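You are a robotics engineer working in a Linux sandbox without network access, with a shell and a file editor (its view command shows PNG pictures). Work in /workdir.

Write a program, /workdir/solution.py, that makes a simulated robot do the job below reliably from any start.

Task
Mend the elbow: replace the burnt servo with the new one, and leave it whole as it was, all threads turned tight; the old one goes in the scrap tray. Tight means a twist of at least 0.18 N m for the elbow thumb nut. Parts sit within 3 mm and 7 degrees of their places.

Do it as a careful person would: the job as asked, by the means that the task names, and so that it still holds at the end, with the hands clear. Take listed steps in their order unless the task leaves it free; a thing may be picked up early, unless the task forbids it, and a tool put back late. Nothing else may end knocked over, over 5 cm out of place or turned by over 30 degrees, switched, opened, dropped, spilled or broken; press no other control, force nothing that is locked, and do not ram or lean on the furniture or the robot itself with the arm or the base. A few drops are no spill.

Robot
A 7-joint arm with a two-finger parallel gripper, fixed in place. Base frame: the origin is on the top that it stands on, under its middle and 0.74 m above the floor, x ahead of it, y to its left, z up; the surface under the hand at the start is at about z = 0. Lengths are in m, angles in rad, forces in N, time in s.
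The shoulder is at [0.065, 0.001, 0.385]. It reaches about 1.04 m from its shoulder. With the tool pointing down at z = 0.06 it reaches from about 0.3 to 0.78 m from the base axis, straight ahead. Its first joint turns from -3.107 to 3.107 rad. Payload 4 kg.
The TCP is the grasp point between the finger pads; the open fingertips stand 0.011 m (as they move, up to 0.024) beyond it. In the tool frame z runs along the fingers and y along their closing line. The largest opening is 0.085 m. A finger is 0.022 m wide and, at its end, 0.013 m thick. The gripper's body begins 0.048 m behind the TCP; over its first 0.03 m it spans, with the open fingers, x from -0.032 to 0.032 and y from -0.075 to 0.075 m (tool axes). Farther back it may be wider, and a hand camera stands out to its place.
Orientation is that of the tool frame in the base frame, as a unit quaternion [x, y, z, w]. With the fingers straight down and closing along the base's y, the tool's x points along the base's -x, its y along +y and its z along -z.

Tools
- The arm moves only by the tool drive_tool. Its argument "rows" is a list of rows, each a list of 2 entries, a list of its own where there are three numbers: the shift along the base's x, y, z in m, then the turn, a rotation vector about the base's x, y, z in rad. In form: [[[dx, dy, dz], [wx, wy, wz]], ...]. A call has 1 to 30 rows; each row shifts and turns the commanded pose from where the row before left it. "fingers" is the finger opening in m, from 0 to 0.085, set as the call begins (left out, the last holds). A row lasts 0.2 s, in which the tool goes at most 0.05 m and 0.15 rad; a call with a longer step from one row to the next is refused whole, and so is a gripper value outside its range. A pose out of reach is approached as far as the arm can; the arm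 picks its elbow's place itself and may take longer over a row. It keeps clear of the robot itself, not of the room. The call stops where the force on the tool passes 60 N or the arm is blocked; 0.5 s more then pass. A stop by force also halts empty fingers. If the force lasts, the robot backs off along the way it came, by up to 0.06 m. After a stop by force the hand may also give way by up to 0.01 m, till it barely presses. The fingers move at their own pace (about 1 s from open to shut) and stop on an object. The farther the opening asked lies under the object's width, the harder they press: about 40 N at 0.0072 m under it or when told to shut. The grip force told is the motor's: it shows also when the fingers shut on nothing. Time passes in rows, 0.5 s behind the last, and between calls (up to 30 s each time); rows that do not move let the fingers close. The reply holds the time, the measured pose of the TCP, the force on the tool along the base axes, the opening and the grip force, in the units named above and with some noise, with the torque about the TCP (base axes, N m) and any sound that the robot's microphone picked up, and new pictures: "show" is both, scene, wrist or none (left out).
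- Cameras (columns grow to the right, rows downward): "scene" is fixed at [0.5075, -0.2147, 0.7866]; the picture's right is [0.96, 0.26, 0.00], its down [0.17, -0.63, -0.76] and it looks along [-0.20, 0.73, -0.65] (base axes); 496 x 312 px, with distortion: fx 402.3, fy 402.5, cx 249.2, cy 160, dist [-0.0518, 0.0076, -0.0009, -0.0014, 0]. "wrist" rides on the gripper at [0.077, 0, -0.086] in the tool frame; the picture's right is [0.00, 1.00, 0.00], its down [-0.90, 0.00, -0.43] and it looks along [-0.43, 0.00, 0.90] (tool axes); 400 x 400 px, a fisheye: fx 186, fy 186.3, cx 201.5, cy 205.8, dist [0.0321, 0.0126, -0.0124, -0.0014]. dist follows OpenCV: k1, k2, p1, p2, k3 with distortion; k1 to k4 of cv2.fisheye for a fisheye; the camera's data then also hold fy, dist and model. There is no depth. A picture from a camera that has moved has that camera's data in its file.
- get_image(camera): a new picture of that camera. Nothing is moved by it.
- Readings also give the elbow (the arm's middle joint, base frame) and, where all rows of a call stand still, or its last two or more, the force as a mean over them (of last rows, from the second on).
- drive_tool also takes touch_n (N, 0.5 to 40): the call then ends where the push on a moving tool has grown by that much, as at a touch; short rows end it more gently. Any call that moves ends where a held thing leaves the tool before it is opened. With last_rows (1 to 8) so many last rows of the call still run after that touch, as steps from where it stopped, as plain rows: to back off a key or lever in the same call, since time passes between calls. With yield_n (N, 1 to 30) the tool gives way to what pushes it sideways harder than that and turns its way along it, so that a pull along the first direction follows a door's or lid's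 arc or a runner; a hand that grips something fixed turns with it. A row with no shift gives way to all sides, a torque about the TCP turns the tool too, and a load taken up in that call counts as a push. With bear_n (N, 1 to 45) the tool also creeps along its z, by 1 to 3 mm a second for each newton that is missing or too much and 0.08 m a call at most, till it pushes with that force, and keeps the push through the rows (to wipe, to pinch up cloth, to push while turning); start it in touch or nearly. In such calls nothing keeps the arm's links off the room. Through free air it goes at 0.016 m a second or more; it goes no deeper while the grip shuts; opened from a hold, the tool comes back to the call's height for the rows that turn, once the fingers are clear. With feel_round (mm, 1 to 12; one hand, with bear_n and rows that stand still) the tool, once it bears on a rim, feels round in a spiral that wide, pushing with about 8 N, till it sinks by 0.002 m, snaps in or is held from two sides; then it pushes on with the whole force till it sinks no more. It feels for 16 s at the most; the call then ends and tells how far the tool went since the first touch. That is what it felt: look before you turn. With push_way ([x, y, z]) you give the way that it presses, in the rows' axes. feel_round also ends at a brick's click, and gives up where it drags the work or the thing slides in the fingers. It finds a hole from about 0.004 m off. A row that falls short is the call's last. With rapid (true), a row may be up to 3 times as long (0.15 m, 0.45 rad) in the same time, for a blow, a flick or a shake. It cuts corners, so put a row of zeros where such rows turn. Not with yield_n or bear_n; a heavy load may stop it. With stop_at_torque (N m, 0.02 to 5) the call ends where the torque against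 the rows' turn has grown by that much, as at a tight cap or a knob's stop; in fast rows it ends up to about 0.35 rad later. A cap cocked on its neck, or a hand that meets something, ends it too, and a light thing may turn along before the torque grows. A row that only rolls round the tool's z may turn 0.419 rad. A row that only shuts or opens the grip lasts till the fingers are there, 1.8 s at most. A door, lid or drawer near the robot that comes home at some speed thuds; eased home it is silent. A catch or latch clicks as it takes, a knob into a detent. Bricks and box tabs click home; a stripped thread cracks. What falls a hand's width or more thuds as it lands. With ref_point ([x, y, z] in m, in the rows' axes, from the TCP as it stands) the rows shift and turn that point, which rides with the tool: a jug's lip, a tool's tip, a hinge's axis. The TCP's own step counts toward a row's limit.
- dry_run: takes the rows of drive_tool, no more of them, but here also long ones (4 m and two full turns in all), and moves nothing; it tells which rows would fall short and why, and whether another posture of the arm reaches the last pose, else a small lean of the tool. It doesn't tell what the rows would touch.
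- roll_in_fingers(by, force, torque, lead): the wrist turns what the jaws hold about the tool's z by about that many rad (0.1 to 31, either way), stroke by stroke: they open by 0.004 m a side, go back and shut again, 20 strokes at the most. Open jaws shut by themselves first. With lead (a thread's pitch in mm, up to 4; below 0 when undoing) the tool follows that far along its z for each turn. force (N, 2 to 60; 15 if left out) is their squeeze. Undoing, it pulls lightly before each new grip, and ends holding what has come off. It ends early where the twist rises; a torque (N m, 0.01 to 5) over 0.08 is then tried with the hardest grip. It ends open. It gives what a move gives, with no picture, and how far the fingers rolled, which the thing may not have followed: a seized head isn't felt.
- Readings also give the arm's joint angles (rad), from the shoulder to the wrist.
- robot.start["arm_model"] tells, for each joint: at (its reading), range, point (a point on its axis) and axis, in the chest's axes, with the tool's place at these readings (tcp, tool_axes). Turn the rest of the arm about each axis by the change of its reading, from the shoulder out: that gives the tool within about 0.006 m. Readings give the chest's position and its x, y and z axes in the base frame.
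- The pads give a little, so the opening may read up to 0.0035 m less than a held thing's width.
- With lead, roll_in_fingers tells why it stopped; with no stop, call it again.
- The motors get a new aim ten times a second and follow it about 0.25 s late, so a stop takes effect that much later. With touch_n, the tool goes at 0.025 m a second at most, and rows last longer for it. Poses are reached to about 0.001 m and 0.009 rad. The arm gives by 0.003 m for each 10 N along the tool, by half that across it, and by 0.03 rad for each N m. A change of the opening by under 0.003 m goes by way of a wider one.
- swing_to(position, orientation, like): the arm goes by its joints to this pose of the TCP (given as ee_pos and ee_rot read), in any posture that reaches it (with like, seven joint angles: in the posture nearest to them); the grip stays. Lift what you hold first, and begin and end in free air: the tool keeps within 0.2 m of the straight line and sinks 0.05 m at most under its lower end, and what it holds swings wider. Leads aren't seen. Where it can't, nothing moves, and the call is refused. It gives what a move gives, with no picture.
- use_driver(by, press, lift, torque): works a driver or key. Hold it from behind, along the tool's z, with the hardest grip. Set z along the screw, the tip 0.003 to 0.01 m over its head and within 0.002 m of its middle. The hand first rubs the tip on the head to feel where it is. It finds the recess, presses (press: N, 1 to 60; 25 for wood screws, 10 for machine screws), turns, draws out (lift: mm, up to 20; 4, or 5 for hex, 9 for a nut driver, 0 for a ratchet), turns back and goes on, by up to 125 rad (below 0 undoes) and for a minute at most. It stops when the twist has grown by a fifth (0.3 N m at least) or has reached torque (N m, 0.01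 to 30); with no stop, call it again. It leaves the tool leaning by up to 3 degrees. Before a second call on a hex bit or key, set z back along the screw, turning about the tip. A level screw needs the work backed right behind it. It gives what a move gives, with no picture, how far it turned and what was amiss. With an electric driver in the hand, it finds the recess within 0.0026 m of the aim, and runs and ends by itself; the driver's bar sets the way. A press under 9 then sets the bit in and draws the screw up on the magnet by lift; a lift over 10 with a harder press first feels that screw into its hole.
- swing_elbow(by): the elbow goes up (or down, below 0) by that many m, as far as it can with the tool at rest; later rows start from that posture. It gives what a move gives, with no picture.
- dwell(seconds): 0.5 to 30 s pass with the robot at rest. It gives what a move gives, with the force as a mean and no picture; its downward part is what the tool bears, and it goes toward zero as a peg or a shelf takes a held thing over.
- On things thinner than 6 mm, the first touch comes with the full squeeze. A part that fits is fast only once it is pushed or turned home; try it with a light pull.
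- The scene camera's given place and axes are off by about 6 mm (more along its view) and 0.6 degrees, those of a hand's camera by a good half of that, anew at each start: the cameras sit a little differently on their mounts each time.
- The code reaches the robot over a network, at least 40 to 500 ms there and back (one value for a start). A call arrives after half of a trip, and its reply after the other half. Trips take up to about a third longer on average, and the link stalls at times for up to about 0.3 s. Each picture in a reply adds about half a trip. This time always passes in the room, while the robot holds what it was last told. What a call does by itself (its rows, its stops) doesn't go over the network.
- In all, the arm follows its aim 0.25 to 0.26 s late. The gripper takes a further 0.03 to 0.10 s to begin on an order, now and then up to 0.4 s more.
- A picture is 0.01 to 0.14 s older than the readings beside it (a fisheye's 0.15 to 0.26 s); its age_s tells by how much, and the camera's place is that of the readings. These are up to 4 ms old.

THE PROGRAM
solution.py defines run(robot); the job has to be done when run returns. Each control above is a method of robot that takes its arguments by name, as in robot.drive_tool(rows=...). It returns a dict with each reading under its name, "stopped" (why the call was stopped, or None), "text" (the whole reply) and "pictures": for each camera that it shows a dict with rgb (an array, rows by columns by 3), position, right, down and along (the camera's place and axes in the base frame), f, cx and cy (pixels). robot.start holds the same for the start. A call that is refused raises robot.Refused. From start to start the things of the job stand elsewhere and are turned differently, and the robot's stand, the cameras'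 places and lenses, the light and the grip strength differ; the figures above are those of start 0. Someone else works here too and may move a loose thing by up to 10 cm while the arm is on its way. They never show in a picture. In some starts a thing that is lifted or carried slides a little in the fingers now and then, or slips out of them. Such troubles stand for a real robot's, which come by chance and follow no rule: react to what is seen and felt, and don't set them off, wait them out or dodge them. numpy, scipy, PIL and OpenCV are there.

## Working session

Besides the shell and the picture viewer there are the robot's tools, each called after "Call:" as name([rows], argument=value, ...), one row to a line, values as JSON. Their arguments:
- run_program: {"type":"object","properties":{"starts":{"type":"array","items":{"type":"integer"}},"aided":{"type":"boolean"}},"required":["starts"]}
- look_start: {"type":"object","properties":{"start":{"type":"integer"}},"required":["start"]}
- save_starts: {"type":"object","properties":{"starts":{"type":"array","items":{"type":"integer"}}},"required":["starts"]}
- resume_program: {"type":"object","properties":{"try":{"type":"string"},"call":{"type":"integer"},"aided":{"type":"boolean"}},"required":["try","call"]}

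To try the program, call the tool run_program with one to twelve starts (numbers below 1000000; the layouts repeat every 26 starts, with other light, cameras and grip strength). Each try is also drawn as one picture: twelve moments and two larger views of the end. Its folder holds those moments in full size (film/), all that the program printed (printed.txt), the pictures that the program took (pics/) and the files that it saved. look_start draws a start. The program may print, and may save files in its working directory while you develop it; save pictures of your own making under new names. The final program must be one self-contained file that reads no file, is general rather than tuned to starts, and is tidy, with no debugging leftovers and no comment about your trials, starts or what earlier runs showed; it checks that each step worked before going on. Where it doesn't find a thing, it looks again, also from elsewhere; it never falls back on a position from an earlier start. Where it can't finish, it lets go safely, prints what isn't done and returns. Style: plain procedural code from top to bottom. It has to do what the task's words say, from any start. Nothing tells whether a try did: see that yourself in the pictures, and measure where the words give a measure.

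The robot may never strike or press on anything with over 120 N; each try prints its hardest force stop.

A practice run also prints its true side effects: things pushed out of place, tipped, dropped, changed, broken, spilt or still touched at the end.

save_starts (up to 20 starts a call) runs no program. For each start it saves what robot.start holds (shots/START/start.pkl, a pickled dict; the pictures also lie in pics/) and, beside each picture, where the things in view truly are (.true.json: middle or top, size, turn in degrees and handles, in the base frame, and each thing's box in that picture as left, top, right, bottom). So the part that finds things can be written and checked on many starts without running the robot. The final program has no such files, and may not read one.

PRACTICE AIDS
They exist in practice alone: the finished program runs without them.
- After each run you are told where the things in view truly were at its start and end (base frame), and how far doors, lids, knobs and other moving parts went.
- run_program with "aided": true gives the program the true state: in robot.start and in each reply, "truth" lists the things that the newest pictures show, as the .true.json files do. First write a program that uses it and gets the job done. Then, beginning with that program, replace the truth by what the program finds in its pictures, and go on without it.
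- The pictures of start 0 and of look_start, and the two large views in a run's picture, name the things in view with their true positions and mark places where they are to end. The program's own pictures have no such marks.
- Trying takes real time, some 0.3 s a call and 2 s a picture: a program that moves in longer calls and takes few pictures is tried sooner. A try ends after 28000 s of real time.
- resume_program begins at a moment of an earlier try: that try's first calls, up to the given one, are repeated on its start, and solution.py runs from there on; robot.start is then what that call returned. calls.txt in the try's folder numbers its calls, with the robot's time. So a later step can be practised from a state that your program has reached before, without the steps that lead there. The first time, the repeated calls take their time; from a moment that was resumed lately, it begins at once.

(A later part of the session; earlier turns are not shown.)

View /workdir/pics/t.png

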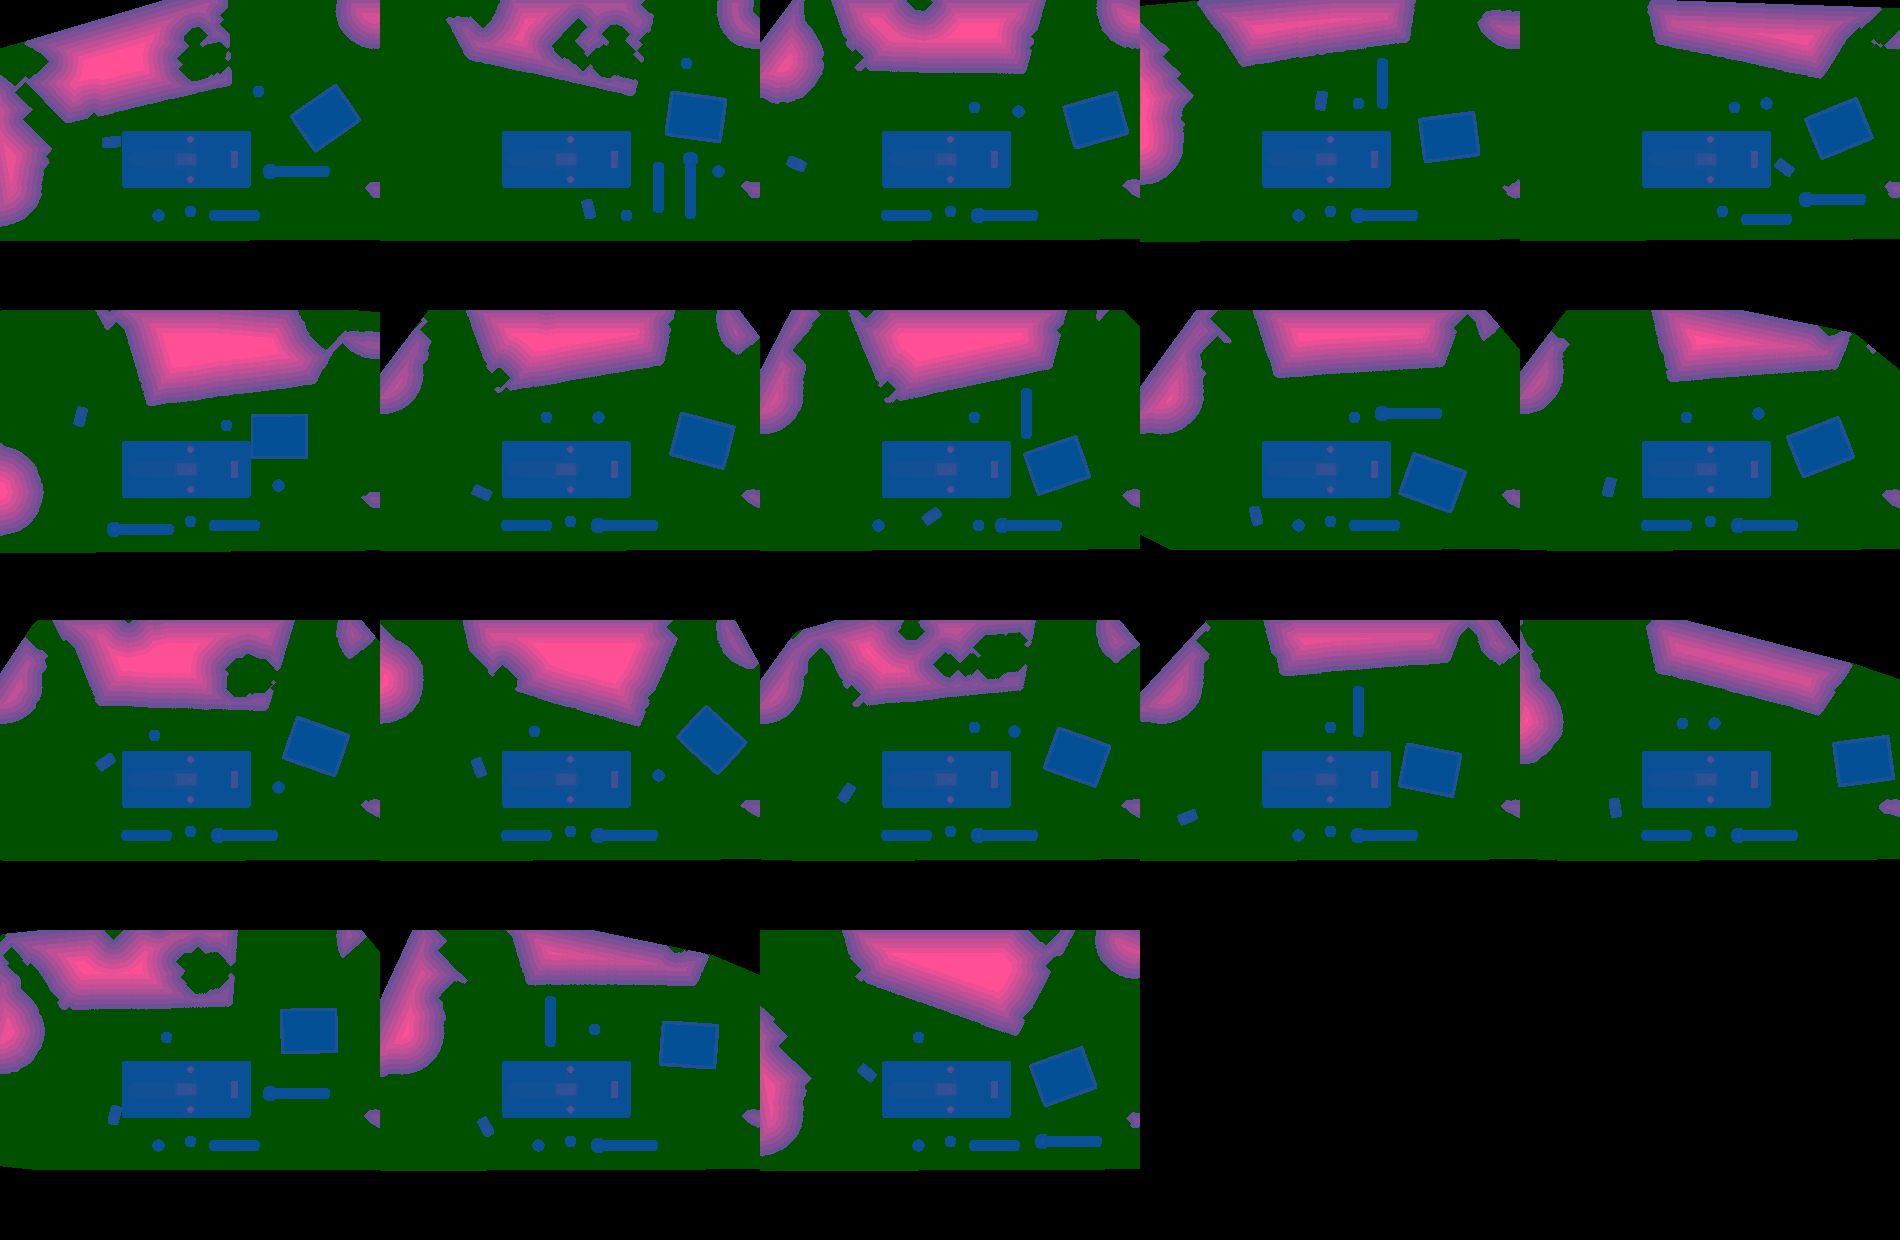

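```bash
cd /workdir && wc -l dev/p*.py && cat dev/p1_model.py dev/p2_see.py
```

```text
  211 dev/p1_model.py
  262 dev/p2_see.py
  216 dev/p3_move.py
  197 dev/p4_find.py
  366 dev/p5_job.py
 1252 total
"""Replace the burnt servo of the elbow joint with the new one."""
from itertools import product
from types import SimpleNamespace

import cv2
import numpy as np
from scipy import ndimage
from scipy.spatial.transform import Rotation

PI = np.pi
UP = np.array([0.0, 0.0, 1.0])
SIDES = (-1, 1)


# ---------------------------------------------------------------- poses

def frame(x=0.0, y=0.0, z=0.0, yaw=0.0, turn=(0, 0, 0)):
    """A 4 x 4 pose: turned by a rotation vector, then about z, then shifted."""
    pose = np.eye(4)
    pose[:3, :3] = (Rotation.from_rotvec([0, 0, yaw]) * Rotation.from_rotvec(turn)).as_matrix()
    pose[:3, 3] = x, y, z
    return pose


def apply(pose, points):
    return np.asarray(points, float) @ pose[:3, :3].T + pose[:3, 3]


def inverse(pose):
    return np.linalg.inv(pose)


def raised(pose, by):
    return frame(z=by) @ pose


def wrap(angle):
    return (angle + PI) % (2 * PI) - PI


def yaw_of(pose):
    return np.arctan2(-pose[..., 0, 1], pose[..., 1, 1])


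def turn_between(a, b):
    return Rotation.from_matrix(b[:3, :3] @ a[:3, :3].T).as_rotvec()


def distance(a, b):
    return np.linalg.norm(a[:3, 3] - b[:3, 3])


def angle(a, b):
    return np.linalg.norm(turn_between(a, b))


def grid(*axes):
    return np.stack(np.meshgrid(*axes, indexing="ij"), -1).reshape(-1, len(axes))


# ---------------------------------------------------------------- shapes

ANGLES = np.radians(np.arange(0, 360, 15))
NORMALS = np.stack([np.cos(ANGLES), np.sin(ANGLES)], 1)


def disc(radius, x=0.0, y=0.0):
    return [(x, y, radius)]


def block(x0, x1, y0, y1, radius=0.5):
    x0, x1, y0, y1 = *sorted([x0, x1]), *sorted([y0, y1])
    return [(x, y, radius) for x in (x0 + radius, x1 - radius) for y in (y0 + radius, y1 - radius)]


def solid(circles, z0, z1, colour=None, rims="top"):
    """An upright prism over the hull of some circles (x, y, radius), all given in mm.

    rims names the outlines that show as edges; a solid without height is a hole's mouth or a mark.
    """
    circles = np.array(circles, float) / 1000
    fine = np.linspace(0, 2 * PI, 181)
    ways = np.stack([np.cos(fine), np.sin(fine)], 1)
    outer = circles[np.argmax(ways @ circles[:, :2].T + circles[:, 2], 1)]
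    corners = outer[:, :2] + outer[:, 2:] * ways
    length = np.r_[0, np.cumsum(np.linalg.norm(np.diff(corners, axis=0), axis=1))]
    count = int(np.clip(length[-1] / 0.002, 12, 120))
    at = (np.arange(count) + 0.5) * length[-1] / count
    facing = np.interp(at, length, fine)
    return SimpleNamespace(
        outline=np.stack([np.interp(at, length, corners[:, k]) for k in (0, 1)], 1),
        normals=np.stack([np.cos(facing), np.sin(facing)], 1),
        reach=np.max(NORMALS @ circles[:, :2].T + circles[:, 2], 1),
        z0=z0 / 1000, z1=z1 / 1000, colour=colour, rims=rims)


def shifted(shape, x, y, z):
    return [SimpleNamespace(**{**vars(piece), "outline": piece.outline + [x, y], "z0": piece.z0 + z,
                               "z1": piece.z1 + z, "reach": piece.reach + NORMALS @ [x, y]}) for piece in shape]


def at_height(points, z):
    return np.c_[points, np.full(len(points), z)]


def rims_of(piece):
    return np.vstack([at_height(piece.outline, piece.z0), at_height(piece.outline, piece.z1)])


def points_on(shape):
    """A thin cloud of points over the shape's ends."""
    points = []
    for piece in [piece for piece in shape if piece.z1 > piece.z0]:
        rims, middle = rims_of(piece), np.r_[piece.outline.mean(0), 0]
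        points += [rims[::4], ((rims - middle) * [0.5, 0.5, 1] + middle)[::8]]
    return np.vstack(points)


def depth_in(piece, points):
    """How far points lie inside the outline of a solid."""
    return np.min(piece.reach - points[:, :2] @ NORMALS.T, 1)


def finger_reach(opening):
    """How far the fingertips stand beyond the TCP."""
    return np.interp(opening, [0.02, 0.036, 0.045, 0.06, 0.085], [0.0241, 0.0231, 0.0218, 0.0189, 0.0107])


def hand_shape(opening):
    """Fingers, knuckles, body and camera in the tool frame."""
    half, tip = 500 * opening, 1000 * finger_reach(opening)
    shape = [solid(block(-11, 11, s * half, s * (half + 13)), tip - 45, tip) for s in SIDES]
    shape += [solid(block(-19, 19, s * (half + 2), s * (half + 35)), -70, tip - 44) for s in SIDES]
    shape += [solid(block(-15, 15, s * 45, s * 75), -90, -34) for s in SIDES]
    shape += [solid(block(-8, 8, s * (half + 13), s * (half + 42)), -50, tip - 31) for s in SIDES]
    return shape + [solid(block(-36, 36, -66, 66, 20), -140, -50), solid(block(40, 102, -22, 22, 8), -130, -70)]


JIG = [
    solid(block(-170, 149.7, -69.7, 69.7), 0, 11.8),
    solid([(-140, 0, 16), (0, 0, 22)], 12, 21.8, "white"),
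    solid([(-114.8, 0, 5.8), (-60.2, 0, 5.8)], 21.8, 21.8),
    solid([(0, -50, 12), (0, 50, 12)], 12, 21.8),
    solid(block(-37.3, 15.3, -16, 16), 22, 35.8, rims=""),
    solid(block(-34.3, 12.6, -13.2, 13.2), 35.8, 35.8),
    solid(block(103, 116.4, -20, 20), 12, 71, rims=""),
    *[solid(block(103, 116.4, 16 * s, 20 * s), 71, 79.5) for s in SIDES],
    *[solid(disc(7, 0, 50 * s), 22, 84) for s in SIDES],
    *[solid(disc(3, 0, 50 * s), 84, 103, rims="") for s in SIDES],
    *[solid(disc(3.5, x, 58.2 * s), 11.8, 11.8) for x in (-158.6, 138.3) for s in SIDES]]
SERVO = [
    solid(block(-22.4, 22.4, -12.2, 12.2, 1), 1, 34.4, "dark", "top foot"),
    solid(block(-22.4, 22.4, -12.2, 12.2, 1), 30.8, 30.8),
    solid(disc(8, 11), 34.4, 37, rims=""),
    solid(disc(2.8, 11), 37, 44),
    *[solid(disc(1.3, 19.3 * s, 9.4 * t), 34.9, 34.9) for s in SIDES for t in SIDES]]
PIN = 0.009
HORN = [
    solid(disc(13.8), 1, 12, "red", "top foot"),
    *[solid(disc(2.2, 0, 9 * s), 12, 19.6) for s in SIDES]]
FOREARM = [
    solid([(-50, 0, 13), (85, 0, 13)], 0.6, 12, "orange", "top foot"),
    solid(disc(17.8, -50), 0.6, 12, "orange", "top foot"),
    solid([(-10.2, 0, 3.3), (40.2, 0, 3.3)], 12, 12),
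    solid(disc(3.9, 85.3), 12, 12),
    solid(disc(4.7, -50), 12, 23),
    *[solid(disc(2.5, -50, 9.1 * s), 12, 12) for s in SIDES]]
BRIDGE = [
    solid([(0, -50, 12.9), (0, 50, 12.9)], 0, 10, "grey", "top foot"),
    solid(disc(5.5), 10, 10),
    *[solid(disc(3.5, 0, 50 * s), 10, 10) for s in SIDES]]
NUT = [
    solid(disc(13.5), 3.8, 15, "dark", "top foot"),
    solid(disc(8), 0, 3.8, rims=""),
    solid(disc(5), 15, 15),
    solid(disc(2.7), 15, 15)]
TRAY = [solid(block(-70, 70, -55, 55, 9), 3, 35, "red")]
TRAY_WALLS = [
    solid(block(-70, 70, -55, 55), 0, 4),
    *[solid(block(-70, 70, 51 * s, 55 * s), 0, 35) for s in SIDES],
    *[solid(block(66 * s, 70 * s, -55, 55), 0, 35) for s in SIDES]]


def new_part(name, shape, seat, rise, grips, lead, spots=(), marks=(), alike=(0,), screwed=False):
    """A part and how it is handled; lengths are given in mm.

    seat: its place on the jig; rise: the TCP's height over its foot in a grip; grips: the hand's yaw
    against the part and the width there; lead: how far over the seat it begins to engage;
    spots: where else than at its middle it can be gripped;
    alike: turns that leave its outline the same; marks: spots of another colour that tell these apart.
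    """
    return SimpleNamespace(
        name=name, shape=shape, seat=np.array(seat) / 1000, rise=rise / 1000, lead=lead / 1000,
        grips=[(yaw, width / 1000) for yaw, width in grips], marks=np.reshape(marks, (-1, 3)) / 1000,
        spots=np.array([(0, 0), *spots]) / 1000, alike=alike, screwed=screwed, pose=None)


def new_parts():
    """The nuts, bridge, forearm, horn and burnt servo in the order of taking off, then the new servo."""
    across, along, all_round = (PI / 2, -PI / 2), (0, PI), np.arange(8) * PI / 4
    servo = dict(shape=SERVO, seat=(-11, 0, 22), rise=42, lead=14, marks=[(11, 0, 44)], alike=(0, PI),
                 grips=[*product(across, [45]), *product(along, [24.4])])
    return [
        *[new_part(name, NUT, (0, y, 94), 26.5, product(all_round, [27.4]), 9, screwed=True)
          for name, y in (("front nut", -50), ("back nut", 50))],
        new_part("bridge", BRIDGE, (0, 0, 84), 26, product(across, [26]), 19, spots=product([0], (-44, -22, 22, 44))),
        new_part("forearm", FOREARM, (50, 0, 71), 25.5, product(along, [26]), 9, spots=product((-20, 20, 45, 70), [0])),
        new_part("horn", HORN, (0, 0, 59), 26, product(all_round, [28]), 7,
                 marks=[(0, 9, 19.6), (0, -9, 19.6)], alike=np.radians(np.arange(-90, 90, 4))),
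        new_part("burnt servo", **servo),
        new_part("new servo", **servo)]


# ---------------------------------------------------------------- pictures

def camera_pose(view, mount=None):
    """Where the camera of a view really stood, given the error of its mount."""
    mount = view.mount if mount is None else mount
    return view.given @ frame(*mount[:3], turn=mount[3:])


def project(view, points, mount=None):
    camera = camera_pose(view, mount)
    x, y, z = np.moveaxis((points - camera[:3, 3]) @ camera[:3, :3], -1, 0)
    lens, k = view.lens, view.lens["dist"]
    if lens["model"] == "fisheye":
        radius = np.hypot(x, y) + 1e-12
        angle = np.minimum(np.arctan2(radius, z), 1.3)
        s = angle * angle
        scale = angle * (1 + s * (k[0] + s * (k[1] + s * (k[2] + s * k[3])))) / radius
        u, v = x * scale, y * scale
    else:
        x, y = x / np.maximum(z, 1e-3), y / np.maximum(z, 1e-3)
        s = np.minimum(x * x + y * y, 2)
        scale = 1 + s * (k[0] + s * (k[1] + s * k[4]))
        u = x * scale + 2 * k[2] * x * y + k[3] * (s + 2 * x * x)
        v = y * scale + 2 * k[3] * x * y + k[2] * (s + 2 * y * y)
    return np.stack([lens["f"] * u + lens["cx"], lens["fy"] * v + lens["cy"]], -1)


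def sample(image, pixels):
    """The image's values at an array of pixel positions; zero outside."""
    flat = pixels.reshape(-1, 2).astype(np.float32)
    rows = np.pad(flat, ((0, 1024 - len(flat) % 1024), (0, 0))).reshape(-1, 1024, 2)
    values = cv2.remap(image, rows, None, cv2.INTER_LINEAR)
    return values.reshape(-1, *image.shape[2:])[:len(flat)].reshape(*pixels.shape[:-1], *image.shape[2:])


def paint(mask, view, points, value):
    """Fill the outline that a convex heap of points has in the picture."""
    hull = cv2.convexHull(np.round(project(view, points)).astype(np.int32))
    cv2.fillConvexPoly(mask, hull, value)


def tool_pose(reply):
    return frame(*reply["ee_pos"], turn=Rotation.from_quat(reply["ee_rot"]).as_rotvec())


def ramp(value, low, high):
    return np.clip((value - low) / (high - low), 0, 1)


def colours_of(view):
    """For each colour of the job, how much each pixel has it. Colours are judged against the bench's wood."""
    red, green, blue = np.moveaxis(np.log(view.rgb + 8), -1, 0)
    tone = np.stack([red - green, blue - green, green], -1)
    tan = (view.clear > 0) & (green > 3.8) & (abs(red - green - 0.17) < 0.17) & (abs(blue - green + 0.45) < 0.27)
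    wood = np.median(tone[tan], 0) if tan.sum() > 500 else [0.15, -0.3, 5.1]
    warm, cool, light = np.moveaxis(tone - wood, -1, 0).astype(np.float32)
    neutral = ramp(cool - warm, 0.15, 0.3)
    bluish = ramp(cool - warm, 0.55, 0.7)
    ruddy = ramp(warm + cool, 0.33, 0.5) * ramp(warm, 0.15, 0.3)
    return {
        "wood": ramp(np.hypot(warm / 0.1, cool / 0.17), 1.2, 0.8) * ramp(light, -1.3, -0.9),
        "white": neutral * ramp(light, -0.4, -0.1),
        "grey": neutral * ramp(light, -1.2, -0.8) * ramp(light, 0.35, 0.15),
        "dark": np.maximum(ramp(cool, 0.05, 0.17) * ramp(light, 0, -0.25) * (1 - ruddy), bluish),
        "blue": bluish,
        "brass": ramp(cool, 0.15, -0.1) * (1 - ruddy),
        "orange": ramp(warm, 0.08, 0.16) * ramp(warm - cool, 0, 0.1) * (1 - ruddy),
        "red": ruddy}


def view_of(reply, camera, mount, holding=False):
    """A picture with its camera's pose and a mask of the pixels that show the scene or a held part."""
    lens = reply["pictures"][camera]
    view = SimpleNamespace(lens=lens, mount=mount, given=np.eye(4), tool=tool_pose(reply))
    view.given[:3] = np.array([lens["right"], lens["down"], lens["along"], lens["position"]]).T
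    view.rgb = cv2.GaussianBlur(lens["rgb"].astype(np.float32), (0, 0), 0.6)
    view.clear = np.ones(view.rgb.shape[:2], np.float32)
    if lens["model"] == "fisheye":
        rows, columns = np.indices(view.clear.shape)
        view.clear[np.hypot(columns - lens["cx"], rows - lens["cy"]) > 1.1 * lens["f"]] = 0
        view.clear[rows > lens["cy"] + 0.63 * lens["f"]] = 0
        for piece in hand_shape(reply["gripper_width"])[:6]:
            paint(view.clear, view, apply(view.tool, rims_of(piece)), 0)
        view.clear = cv2.erode(view.clear, np.ones((5, 5)))
        if holding:
            half = reply["gripper_width"] / 2 - 0.001
            paint(view.clear, view, apply(view.tool, grid([0.011], [-half, half], [-0.018, 0.03])), 1)
    view.colours = colours_of(view)
    return view


def hidden(points, eye, things):
    """Which points the eye can't see because one of the things (shape, pose) is in the way."""
    result = np.zeros(len(points), bool)
    for shape, pose in things:
        back = inverse(pose)
        start = apply(back, points)
        ray = apply(back, eye) - start
        for piece in shape:
            if piece.z1 == piece.z0:
                continue
            depth = np.c_[piece.reach - start[:, :2] @ NORMALS.T, piece.z1 - start[:, 2], start[:, 2] - piece.z0]
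            rate = np.c_[ray[:, :2] @ NORMALS.T, ray[:, 2], -ray[:, 2]] + 1e-12
            crossing = (depth - 0.0003) / rate
            enters = np.max(np.where(rate < 0, crossing, 0), 1)
            leaves = np.min(np.where(rate > 0, crossing, 1), 1)
            result |= np.maximum(enters, 0) < leaves
    return result


def edges_of(shape):
    """Points along the shape's edges, and the edges' directions there."""
    points, ways = [], []
    for piece in shape:
        keep = np.ones(len(piece.outline), bool)
        for other in shape:
            if other is not piece and (other.z0, other.z1) == (piece.z0, piece.z1) and other.z1 > other.z0:
                keep &= depth_in(other, piece.outline) < 0.0003
        for rim, z in (("top", piece.z1), ("foot", piece.z0)):
            if rim in piece.rims:
                points.append(at_height(piece.outline[keep], z))
                ways.append(at_height(piece.normals[keep, ::-1] * [-1, 1], 0))
    return np.vstack(points), np.vstack(ways)


def match_edges(view, points, ways, mount, radius):
    """For each model edge point: the nearby picture edge, its normal and its contrast."""
    pixels = project(view, points, mount)
    along = project(view, points + 0.0005 * ways, mount) - pixels
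    along /= np.linalg.norm(along, axis=1, keepdims=True) + 1e-12
    across = along[:, ::-1] * [1, -1]
    offsets = np.arange(-radius - 1, radius + 1.01, 0.5)
    line = pixels[:, None] + offsets[:, None] * across[:, None]
    profile = sum(sample(view.rgb, line + step * along[:, None]) for step in (-1, 0, 1)) / 3
    slope = np.linalg.norm(profile[:, 2:] - profile[:, :-2], axis=2)
    before, middle, after = slope[:, :-2], slope[:, 1:-1], slope[:, 2:]
    peaks = np.where((middle >= before) & (middle > after), middle, 0)
    best = np.argmax(np.sqrt(peaks) * np.exp(-0.5 * (offsets[2:-2] / radius) ** 2), 1)
    each = np.arange(len(points))
    a, b, c = before[each, best], middle[each, best], after[each, best]
    offset = offsets[2:-2][best] + 0.25 * np.clip((a - c) / (a - 2 * b + c - 1e-9), -1, 1)
    return pixels + offset[:, None] * across, across, peaks[each, best]


def fit(views, shape, pose, leeway, axes=None, others=(), radii=(4, 3, 2, 1.5, 1.5)):
    """Move the shape till its edges lie on those in the pictures.

    leeway is how far it may plausibly be off along and about the axes (its own, if none are given);
    six more figures let the camera's mount vary too. Returns the pose, the share of its visible
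    edges that were found, and the mount's error.
    """
    points, ways = edges_of(shape)
    axes = pose if axes is None else axes
    scale = np.pad(leeway, (0, 12 - len(leeway)))
    free = np.flatnonzero(scale)

    def state(x):
        change = np.zeros(12)
        change[free] = x * scale[free]
        return axes @ frame(*change[:3], turn=change[3:6]) @ inverse(axes) @ pose, views[0].mount + change[6:]

    def misfit(x):
        now, mount = state(x)
        return np.concatenate([np.sum((project(view, apply(now, points[seen]), mount) - target) * across, 1)
                               for view, seen, target, across, _ in matches])

    x = np.zeros(len(free))
    for span in radii:
        now, mount = state(x)
        world, matches = apply(now, points), []
        for view in views:
            seen = sample(view.clear, project(view, world, mount)) > 0.99
            seen &= ~hidden(world, camera_pose(view, mount)[:3, 3], [(shape, now), *others])
            if seen.any():
                found = match_edges(view, world[seen], ways[seen] @ now[:3, :3].T, mount, span)
                matches.append((view, seen, *found))
        if sum(match[1].sum() for match in matches) < 12:
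            return pose, 0.0, views[0].mount
        contrast = np.concatenate([match[4] for match in matches])
        error = misfit(x)
        slopes = np.array([(misfit(x + 0.01 * step) - error) / 0.01 for step in np.eye(len(x))]).T
        change = np.zeros(len(x))
        for _ in range(6):
            weight = np.minimum(contrast / 25, 1) ** 2 / (1 + ((error + slopes @ change) / (0.25 * span)) ** 2)
            change = -np.linalg.solve(slopes.T * weight @ slopes + np.eye(len(x)), slopes.T * weight @ error + x)
        x += change
    found = (np.abs(misfit(x)) < 0.7) & (contrast > 6)
    return state(x)[0], found.mean(), state(x)[1]


def by_pins(view, pose):
    """The horn's pose, turned so that the picture is mirrored about each pin; for pins seen one behind the other."""
    eye = camera_pose(view)[:3, 3]
    offsets, turn = np.arange(-50, 51) * 0.0001, 0
    for side in SIDES:
        line = apply(pose, grid([0], [PIN * side], np.linspace(0.014, 0.021, 8)))
        across = np.cross(line[-1] - eye, pose[:3, 2])
        if abs(across @ pose[:3, 0]) < 0.9 * np.linalg.norm(across):
            return pose
        strips = sample(view.rgb, project(view, line[:, None] + offsets[:, None] * pose[:3, 0]))
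        windows = np.lib.stride_tricks.sliding_window_view(strips, 61, 1)
        skew = np.sum((windows - windows[..., ::-1]) ** 2, (0, 2, 3)) / windows.var(3).sum((0, 2))
        turn -= side * offsets[30 + np.argmin(skew)] / (2 * PIN)
    return pose @ frame(yaw=turn)


def agreement(views, shape, poses, slack=0.0):
    """For each pose, how well the shape's colours show inside its outline and end there: 1 at best, 0 for not."""
    score, seen, full = np.zeros(len(poses)), np.zeros(len(poses)), 0
    for piece in [piece for piece in shape if piece.colour]:
        keep = np.arange(len(piece.outline)) % (1 + len(piece.outline) // 20) == 0
        for other in shape:
            if other is not piece and other.z1 > other.z0 and other.z1 >= piece.z1:
                keep &= depth_in(other, piece.outline) < -0.001
        outline, normals = piece.outline[keep], piece.normals[keep]
        full += len(outline) * 2
        for view in views:
            eye = np.einsum("nji,nj->ni", poses[:, :3, :3], camera_pose(view)[:3, 3] - poses[:, :3, 3])
            near_side = eye[:, :2] @ normals.T > np.sum(outline * normals, 1)
            level = np.where(near_side, piece.z0, piece.z1)[..., None] * UP
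            sign = view.clear * (2 * view.colours[piece.colour] - 1)
            for out, weight in ((-0.003 - slack, 1), (0.005 + slack, -1)):
                points = (at_height(outline + out * normals, 0) + level) @ poses[:, :3, :3].transpose(0, 2, 1)
                pixels = project(view, points + poses[:, None, :3, 3])
                score += weight * sample(sign, pixels).sum(1)
                seen += sample(view.clear, pixels).sum(1)
    return score / np.maximum(seen, 0.7 * full)


def spread(places, turns):
    """The poses with each of the turns at each of the places."""
    poses = np.tile(turns, (len(places), 1, 1))
    poses[:, :3, 3] += np.repeat(places, len(turns), 0)
    return poses


def yaws(angles):
    return np.array([frame(yaw=yaw) for yaw in angles])


def best_match(views, shape, poses, slack=0.0):
    """The best of the poses by colour, bettered by small level shifts and turns, and its score."""
    if not len(poses):
        return None, 0.0
    scores = np.concatenate([agreement(views, shape, poses[k:k + 5000], slack) for k in range(0, len(poses), 5000)])
    best = poses[np.argmax(scores)]
    steps = np.linspace(-0.006, 0.006, 7)
    turns = yaws(np.linspace(-0.12, 0.12, 7)) @ frame(*-best[:3, 3]) @ best
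    poses = spread(best[:3, 3] + grid(steps, steps, [0]), turns)
    scores = agreement(views, shape, poses)
    return poses[np.argmax(scores)], scores.max()


def showing(views, colour, points):
    """Which points have the colour close by in most of the views that show them."""
    votes = np.zeros(len(points))
    for view in views:
        pixels = project(view, points)
        votes += sample(view.clear, pixels) * (sample(cv2.dilate(view.colours[colour], np.ones((5, 5))), pixels) - 0.4)
    return votes > 0
```

```bash
cd /workdir && cat dev/p3_move.py dev/p4_find.py
```

```text
# ---------------------------------------------------------------- the bench

CELL = 0.0025
MAP_CORNER, MAP_SIZE = np.array([-0.65, -0.45]), (520, 360)
MAP_POINTS = at_height(MAP_CORNER + CELL * grid(*map(np.arange, MAP_SIZE)), 0)


def cells_of(job, points):
    """The cells of the bench's map, which lies in the jig's frame, under some points, and the points' heights."""
    local = apply(inverse(job.jig), points)
    index = np.clip(np.round((local[..., :2] - MAP_CORNER) / CELL).astype(int), 0, np.array(MAP_SIZE) - 1)
    return index[..., 0], index[..., 1], local[..., 2]


def footprint(job, points):
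    rows, columns, _ = cells_of(job, points)
    hull = cv2.convexHull(np.c_[columns, rows].astype(np.int32))
    return cv2.fillConvexPoly(np.zeros(MAP_SIZE, np.uint8), hull, 1) > 0


def depth_inside(mask):
    return CELL * cv2.distanceTransform(mask.astype(np.uint8), cv2.DIST_L2, 5)


def things(job, but=None):
    """The shapes and poses of all known things that stand on the bench."""
    known = [(JIG, job.jig), (TRAY_WALLS, job.tray)]
    known += [(part.shape, part.pose) for part in job.parts if part is not but and part is not job.held]
    return [(shape, pose) for shape, pose in known if pose is not None]


def map_bench(job, views):
    """Map where the bench top is, and where something unknown stands on it."""
    wood, other = np.zeros(MAP_SIZE, bool), np.zeros(MAP_SIZE, bool)
    for view in views:
        open_view = np.ones_like(view.clear)
        for shape, pose in things(job):
            for piece in shape:
                paint(open_view, view, apply(pose, rims_of(piece)), 0)
        pixels = project(view, apply(job.jig, MAP_POINTS)).reshape(*MAP_SIZE, 2)
        seen = sample(view.clear * cv2.erode(open_view, np.ones((7, 7))), pixels) > 0.99
        is_wood = sample(view.colours["wood"], pixels) > 0.5
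        wood |= seen & is_wood
        other |= seen & ~is_wood
    patches, _ = ndimage.label(ndimage.binary_opening(wood, iterations=3))
    wood = patches == 1 + np.argmax(np.bincount(patches.ravel(), minlength=2)[1:])
    top = footprint(job, apply(job.jig, MAP_POINTS[wood.ravel()]))
    unknown = ndimage.binary_opening(top & other & ~wood, iterations=2)
    unknown = ndimage.binary_fill_holes(ndimage.binary_closing(unknown, iterations=8))
    job.margin = depth_inside(top)
    job.unknown = np.where(unknown, np.minimum(0.1 + 0.025 * np.ceil(depth_inside(unknown) / 0.0125), 0.3), 0)


def height_map(job, known):
    heights = job.unknown.copy()
    for shape, pose in known:
        for piece in [piece for piece in shape if piece.z1 > piece.z0]:
            rims = apply(pose, rims_of(piece))
            under = footprint(job, rims)
            heights[under] = np.maximum(heights[under], round(cells_of(job, rims)[2].max(), 3))
    return heights


def room_among(job, known):
    """For each height that occurs, a map of the level distance to whatever stands higher; below 0 inside it."""
    heights = height_map(job, known)
    levels = np.unique(heights)
    gaps = [depth_inside(heights <= level) - depth_inside(heights > level) for level in levels]
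    return levels, np.minimum(np.array(gaps) - CELL / 2, 0.1)


def clearance(job, room, poses, points):
    """For each pose, the least level gap between the points that ride on it and the room's things."""
    levels, gaps = room
    poses = np.reshape(poses, (-1, 4, 4))
    rows, columns, heights = cells_of(job, points @ poses[:, :3, :3].transpose(0, 2, 1) + poses[:, None, :3, 3])
    return gaps[np.maximum(np.searchsorted(levels, heights, "right") - 1, 0), rows, columns].min(1)


# ---------------------------------------------------------------- moving

FIRST_AXIS = np.array([0.06, 0.0, 0.0])
SHOULDER = np.array([0.065, 0.0, 0.385])
ARM_LENGTH, HAND_LENGTH = 0.728, 0.31
MOST_TWIST = 2.8
TRUST_IN_READING = 0.4
PAD = 0.015
LOOKOUT = 0.35
STILL = [[0, 0, 0], [0, 0, 0]]


def pointing_down(x=0.0, y=0.0, z=0.0, yaw=0.0, pitch=0.0):
    return frame(x, y, z, yaw, turn=(0, PI + pitch, 0))


def bearing(pose):
    return np.arctan2(pose[..., 1, 3], pose[..., 0, 3] - FIRST_AXIS[0])


def radius(pose):
    return np.hypot(pose[..., 1, 3], pose[..., 0, 3] - FIRST_AXIS[0])


def twist(tool):
    """About what the last joint reads at this pose; at 0 the hand's camera is on the far side."""
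    return wrap(yaw_of(tool) - bearing(tool) + PI)


def hand_over(pose, z, turned=0.0, farthest=0.68):
    """A pose of the hand at a height over a thing, or as near to that as the arm comes with ease."""
    way, out = bearing(pose), np.clip(radius(pose), 0.33, farthest)
    return pointing_down(FIRST_AXIS[0] + out * np.cos(way), out * np.sin(way), z, way - PI + turned)


def within_reach(tool, pivot=(0, 0, PAD)):
    """The pose, leant outward about the pivot as far as the arm's length demands."""
    about = frame(*apply(tool, pivot), yaw=bearing(tool))
    for lean in np.arange(0, 0.8, 0.004):
        leant = about @ frame(turn=(0, -lean, 0)) @ inverse(about) @ tool
        if np.linalg.norm(apply(leant, [0, 0, -HAND_LENGTH]) - SHOULDER) < ARM_LENGTH:
            break
    return leant


def path(start, goal, joint, step):
    """Poses from start to goal, round the robot's base and turning the way that the last joint allows."""
    swing = wrap(bearing(goal) - bearing(start))
    spin = twist(goal) - joint - wrap(twist(start) - joint)
    spin = wrap(spin) if abs(wrap(spin)) < 0.3 else spin
    lean0, lean1 = (turn_between(pointing_down(yaw=yaw_of(pose)), pose) for pose in (start, goal))
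    length = distance(start, goal) * (1.6 if abs(swing) > 1 else 1)
    count = int(max(length / step, (abs(spin + swing) + np.linalg.norm(lean1 - lean0)) / 0.13)) + 1
    poses = []
    for share in np.linspace(0, 1, count + 1):
        pose = frame(turn=lean0 + share * (lean1 - lean0)) @ pointing_down(yaw=yaw_of(start) + share * (spin + swing))
        pose[:3, 3] = start[:3, 3] + share * (goal[:3, 3] - start[:3, 3])
        if abs(swing) > 1:
            way, out = bearing(start) + share * swing, radius(start) + share * (radius(goal) - radius(start))
            pose[:2, 3] = FIRST_AXIS[0] + out * np.cos(way), out * np.sin(way)
        poses.append(pose)
    return poses


def rows_along(poses):
    return [[(b[:3, 3] - a[:3, 3]).tolist(), turn_between(a, b).tolist()] for a, b in zip(poses, poses[1:])]


def last_joint(job):
    return job.reply["joint angles"][6]


def take_reply(job, reply):
    """Note a reply after which the arm's aim is wherever the tool stands."""
    job.reply, job.aim = reply, tool_pose(reply)


def move(job, goal, step=0.045, **options):
    """Drive the tool to the goal; False if it was stopped or fell short."""
    goal = within_reach(goal, job.grip[:3, 3] if job.held else (0, 0, PAD))
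    rows = rows_along(path(job.aim, goal, last_joint(job), step))
    for first in range(0, len(rows), 30):
        take_reply(job, job.robot.drive_tool(rows=rows[first:first + 30], **options))
        if job.reply["stopped"]:
            return False
    if distance(job.aim, goal) > 0.008 or angle(job.aim, goal) > 0.05:
        return False
    job.aim = frame(*TRUST_IN_READING * (job.aim[:3, 3] - goal[:3, 3])) @ goal
    return True


def can_reach(job, tool):
    """Whether the arm can come over this pose and go down to it."""
    above = within_reach(raised(tool, max(job.aim[2, 3] - tool[2, 3], 0.06)))
    poses = path(job.aim, above, last_joint(job), 1)
    poses = poses[:-1:3] + [above, tool]
    return "would fall short" not in job.robot.dry_run(rows=rows_along(poses))["text"]


def set_fingers(job, opening):
    job.reply = job.robot.drive_tool(rows=[STILL], fingers=opening)


def rise(job, z):
    """Go straight up to a height, unless the tool is there already."""
    return job.aim[2, 3] > z - 0.001 or move(job, raised(job.aim, z - job.aim[2, 3]))


def lift_elbow(job):
    """Bring the arm's elbow back on top; it drifts sideways while the hand turns."""
    if abs(apply(inverse(frame(*FIRST_AXIS, yaw=bearing(job.aim))), job.reply["elbow"])[1]) > 0.1:
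        take_reply(job, job.robot.swing_elbow(by=0.3))


def travel(job, goal):
    """Go up as far as is needed to pass over all things, across, and gently down to the goal."""
    points = points_on(hand_shape(job.reply["gripper_width"]))
    if job.held:
        points = np.vstack([points, apply(job.grip, points_on(job.held.shape))])
    room = room_among(job, things(job))
    lowest = max(min(job.aim[2, 3], LOOKOUT), goal[2, 3])
    for z in [*np.arange(lowest, LOOKOUT, 0.02), LOOKOUT]:
        ends = [within_reach(raised(pose, z - pose[2, 3])) for pose in (job.aim, goal)]
        if clearance(job, room, raised(np.array(path(*ends, last_joint(job), 0.015)), -0.015), points).min() > 0.012:
            break
    for pose in (raised(job.aim, max(z - job.aim[2, 3], 0)), raised(goal, z - goal[2, 3])):
        if not move(job, pose):
            return False
        lift_elbow(job)
    return z < goal[2, 3] + 0.001 or move(job, goal, step=0.02, touch_n=4)


def look(job):
    job.reply = job.robot.drive_tool(rows=[STILL], show="wrist")
    return view_of(job.reply, "wrist", job.mount, holding=job.held is not None)


# ---------------------------------------------------------------- finding things

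def seat_of(job, part):
    return job.jig @ frame(*part.seat)


def on_seat(job, part, height):
    """Whether the part is in line with its seat and at most so far over it."""
    x, y, z = (inverse(seat_of(job, part)) @ part.pose)[:3, 3]
    turned = 0 if part.screwed else angle(seat_of(job, part), part.pose)
    return np.hypot(x, y) < 0.0025 and -0.005 < z < height and turned < 0.06


def on_bench(job, part, within=0.005):
    return cells_of(job, part.pose[:3, 3])[2] < within


def colour_inside(views, shape, pose):
    """How much of the shape's own colour shows just inside the rim of its top."""
    body = shape[0]
    points = apply(pose, at_height(body.outline - 0.003 * body.normals, body.z1))
    pixels = [(view, project(view, points)) for view in views]
    return (sum(sample(view.clear * view.colours[body.colour], at).sum() for view, at in pixels)
            / max(sum(sample(view.clear, at).sum() for view, at in pixels), 0.3 * len(points)))


def measure(job, part, views, pose):
    """The part's exact pose near the given one, and the share of its edges that the pictures bear out."""
    engaged = distance(pose, seat_of(job, part)) < 0.012
    leeway = [0.0005, 0.0005, 0.003, 0.01, 0.01, 0.04] if engaged else [0.003, 0.003, 0, 0, 0, 0.08]
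    others = things(job, but=part)
    pose, share, _ = fit(views, part.shape, pose, leeway, others=others)
    if len(part.marks):
        turned = [pose @ frame(yaw=yaw) for yaw in part.alike]
        colour = part.shape[0].colour
        tint = [sum(sample(view.colours[colour], project(view, apply(each, part.marks))).mean() for view in views)
                for each in turned]
        if np.min(tint) < tint[np.argmin(np.abs(part.alike))] - 0.2 * len(views):
            pose, share, _ = fit(views, part.shape, turned[np.argmin(tint)], leeway, others=others)
    if part.shape is HORN:
        pose = by_pins(views[-1], pose)
    return pose, share * (colour_inside(views, part.shape, pose) > 0.4)


def confirm(job, part, views, pose=None):
    """Whether the pictures show the part about at its last pose, or at the given one; if so, note it exactly."""
    pose, share = measure(job, part, views, part.pose if pose is None else pose)
    if share > 0.43:
        part.pose = pose
    return share > 0.43


def places_for(job, part, views):
    """Where the part may stand: in plain sight on the bench or on a low thing, and where its colour shows."""
    heights = height_map(job, things(job, but=part))
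    if part.pose is None:
        heights[(job.unknown > 0) & (job.unknown < 0.16)] = 0
    usable = (np.indices(MAP_SIZE) % 2 == 0).all(0) & (job.margin > 0) & (heights < 0.03)
    places = apply(job.jig, (MAP_POINTS + heights.reshape(-1, 1) * UP)[usable.ravel()])
    for other in job.parts:
        if other is not part and other.pose is not None:
            places = places[depth_in(other.shape[0], apply(inverse(other.pose), places)) < -0.008]
    places = places[showing(views, part.shape[0].colour, places + part.shape[0].z1 / 2 * UP)]
    tops, in_sight = places[:, None] + part.shape[0].z1 * UP, np.zeros(len(places), bool)
    for view in views:
        rays = tops + np.linspace(0, 1, 80)[:, None] * (camera_pose(view)[:3, 3] - tops)
        rows, columns, z = cells_of(job, rays)
        in_sight |= np.all(z > heights[rows, columns], 1)
    return places[in_sight]


def search(job, part, views):
    """Whether the pictures show the part standing upright somewhere; if so, note the likeliest pose."""
    places, finds = places_for(job, part, views), []
    turns = [0] if part.screwed or part.shape is HORN else np.arange(0, 2 * PI, PI / 15)
    was = 0 if part.pose is None else yaw_of(part.pose)
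    for _ in range(4):
        pose, score = best_match(views, part.shape, spread(places, yaws(was + np.array(turns))))
        if score < 0.5:
            break
        places = places[np.linalg.norm(places - pose[:3, 3], axis=1) > 0.015]
        if part.shape is BRIDGE and abs(wrap(yaw_of(pose) - was)) > PI / 2:
            pose = pose @ frame(yaw=PI)
        pose, share = measure(job, part, views, pose)
        score = np.mean([agreement([view], part.shape, pose[None]) for view in views])
        if share > 0.55:
            finds.append((share + score - (0 if part.pose is None else distance(pose, part.pose)), pose))
    if finds:
        part.pose = max(finds, key=lambda find: find[0])[1]
    return bool(finds)


def lookouts(job, near):
    """Poses of the hand from which to search: over the given pose first, then along the whole bench."""
    close = hand_over(near, 0.22)
    room = clearance(job, room_among(job, things(job)), raised(close, -0.03), points_on(hand_shape(0.085)))[0]
    yield close if room > 0.02 else hand_over(near, LOOKOUT)
    for pose in (near, job.jig, job.jig @ frame(-0.25, -0.05), job.jig @ frame(0.3, -0.05)):
        for turned in (0, PI / 2, -PI / 2):
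            yield hand_over(pose, LOOKOUT, turned, farthest=0.6)


def find(job, part):
    """Find a part that is not where it was thought to be."""
    for tool in lookouts(job, job.jig if part.pose is None else part.pose):
        if travel(job, tool):
            views = [look(job)]
            fell_back = part.pose is not None and distance(part.pose, seat_of(job, part)) < 0.06
            if fell_back and confirm(job, part, views, seat_of(job, part)) or search(job, part, views):
                return
    raise RuntimeError(f"the {part.name} is nowhere to be seen")


def relocate(job, part):
    """See where a part stands that the hand has just left."""
    views = [look(job)]
    if not (confirm(job, part, views) or search(job, part, views)):
        find(job, part)


def sight_tray(job, views):
    """Whether the pictures show the tray; if so, note its pose."""
    places = apply(job.jig, grid(np.arange(-0.7, 0.7, 0.008), np.arange(-0.5, 0.5, 0.008), [0]))
    places = places[showing(views, "red", places + 0.02 * UP)]
    pose, score = best_match(views, TRAY, spread(places, yaws(np.arange(0, PI, PI / 15))), slack=0.005)
    if score > 0.45:
        fits = [fit(views, TRAY, guess, [0.004, 0.004, 0, 0, 0, 0.06]) for guess in (pose, job.tray) if guess is not None]
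        job.tray = max(fits, key=lambda result: result[1])[0]
    return score > 0.45


def find_tray(job):
    for tool in lookouts(job, job.jig if job.tray is None else job.tray):
        if travel(job, tool) and sight_tray(job, [look(job)]):
            return
    raise RuntimeError("the scrap tray is nowhere to be seen")


def sight_elbow(views, whole):
    """The jig's rough pose and how sure it is, from the orange forearm and what lies around it."""
    places = grid(np.arange(-0.9, 1, 0.008), np.arange(-0.95, 0.95, 0.008), [0])
    places = places[showing(views, "orange", places + 0.08 * UP)]
    pose, score = best_match(views, shifted(whole, -0.065, 0, 0), spread(places, yaws(np.arange(0, 2 * PI, PI / 18))))
    return (None, 0) if pose is None else (pose @ frame(-0.065), score)


def calibrate(job, views, whole):
    """Fit the jig's pose and the error of the hand camera's mount to pictures taken at several yaws."""
    leeway = [0.005, 0.005, 0.0007, 0.002, 0.002, 0.03, 0.004, 0.004, 0.006, 0.008, 0.008, 0.008]
    job.jig, share, job.mount = fit(views, whole, job.jig, leeway, radii=(5, 4, 3, 2, 1.5, 1.5))
    for view in views:
        view.mount = job.mount
    return share > 0.6


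def views_from(job, tools):
    return [look(job) for tool in tools if move(job, tool)]


def find_elbow(job, whole):
    """Find the elbow with the fixed camera or by looking around, and return pictures of it from above."""
    if not rise(job, LOOKOUT + 0.01):
        raise RuntimeError("the hand can't rise")
    first = bearing(job.aim)
    for swing in (0, 0, 0.6, -0.6, 1.2, -1.2, 1.8, -1.8):
        job.reply = job.robot.drive_tool(rows=[STILL], show="both")
        sights = [sight_elbow([view_of(job.reply, camera, job.mount)], whole) for camera in ("scene", "wrist")]
        for pose, score in sorted(sights, key=lambda sight: -sight[1]):
            if score > 0.2:
                turns = np.sign(last_joint(job) + 1e-6) * np.array([PI / 2, 0, -PI / 2])
                views = views_from(job, [hand_over(pose, LOOKOUT, turned, farthest=0.62) for turned in turns])
                job.jig, score = sight_elbow(views, whole)
                if len(views) > 1 and score > 0.25 and calibrate(job, views, whole):
                    return views, turns[::-1]
        move(job, hand_over(frame(*FIRST_AXIS, yaw=first + swing) @ frame(0.45), LOOKOUT + 0.01))
    raise RuntimeError("the elbow is nowhere to be seen")


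def survey(job):
    """Find the elbow, the tray and the new servo, and map the bench."""
    *fitted, new_servo = job.parts
    whole = JIG + [piece for part in fitted for piece in shifted(part.shape, *part.seat)]
    set_fingers(job, 0.085)
    high, turns = find_elbow(job, whole)
    close = views_from(job, [hand_over(job.jig, z, turned, farthest=0.7) for z, turned in zip((0.17, 0.2, 0.16), turns)])
    if not calibrate(job, high + close, whole):
        raise RuntimeError("the elbow doesn't look as the leaflet shows it")
    for part in fitted:
        part.pose = seat_of(job, part)
    map_bench(job, high + close)
    if not sight_tray(job, high):
        find_tray(job)
    if not search(job, new_servo, high):
        find(job, new_servo)
    map_bench(job, high + close)
```

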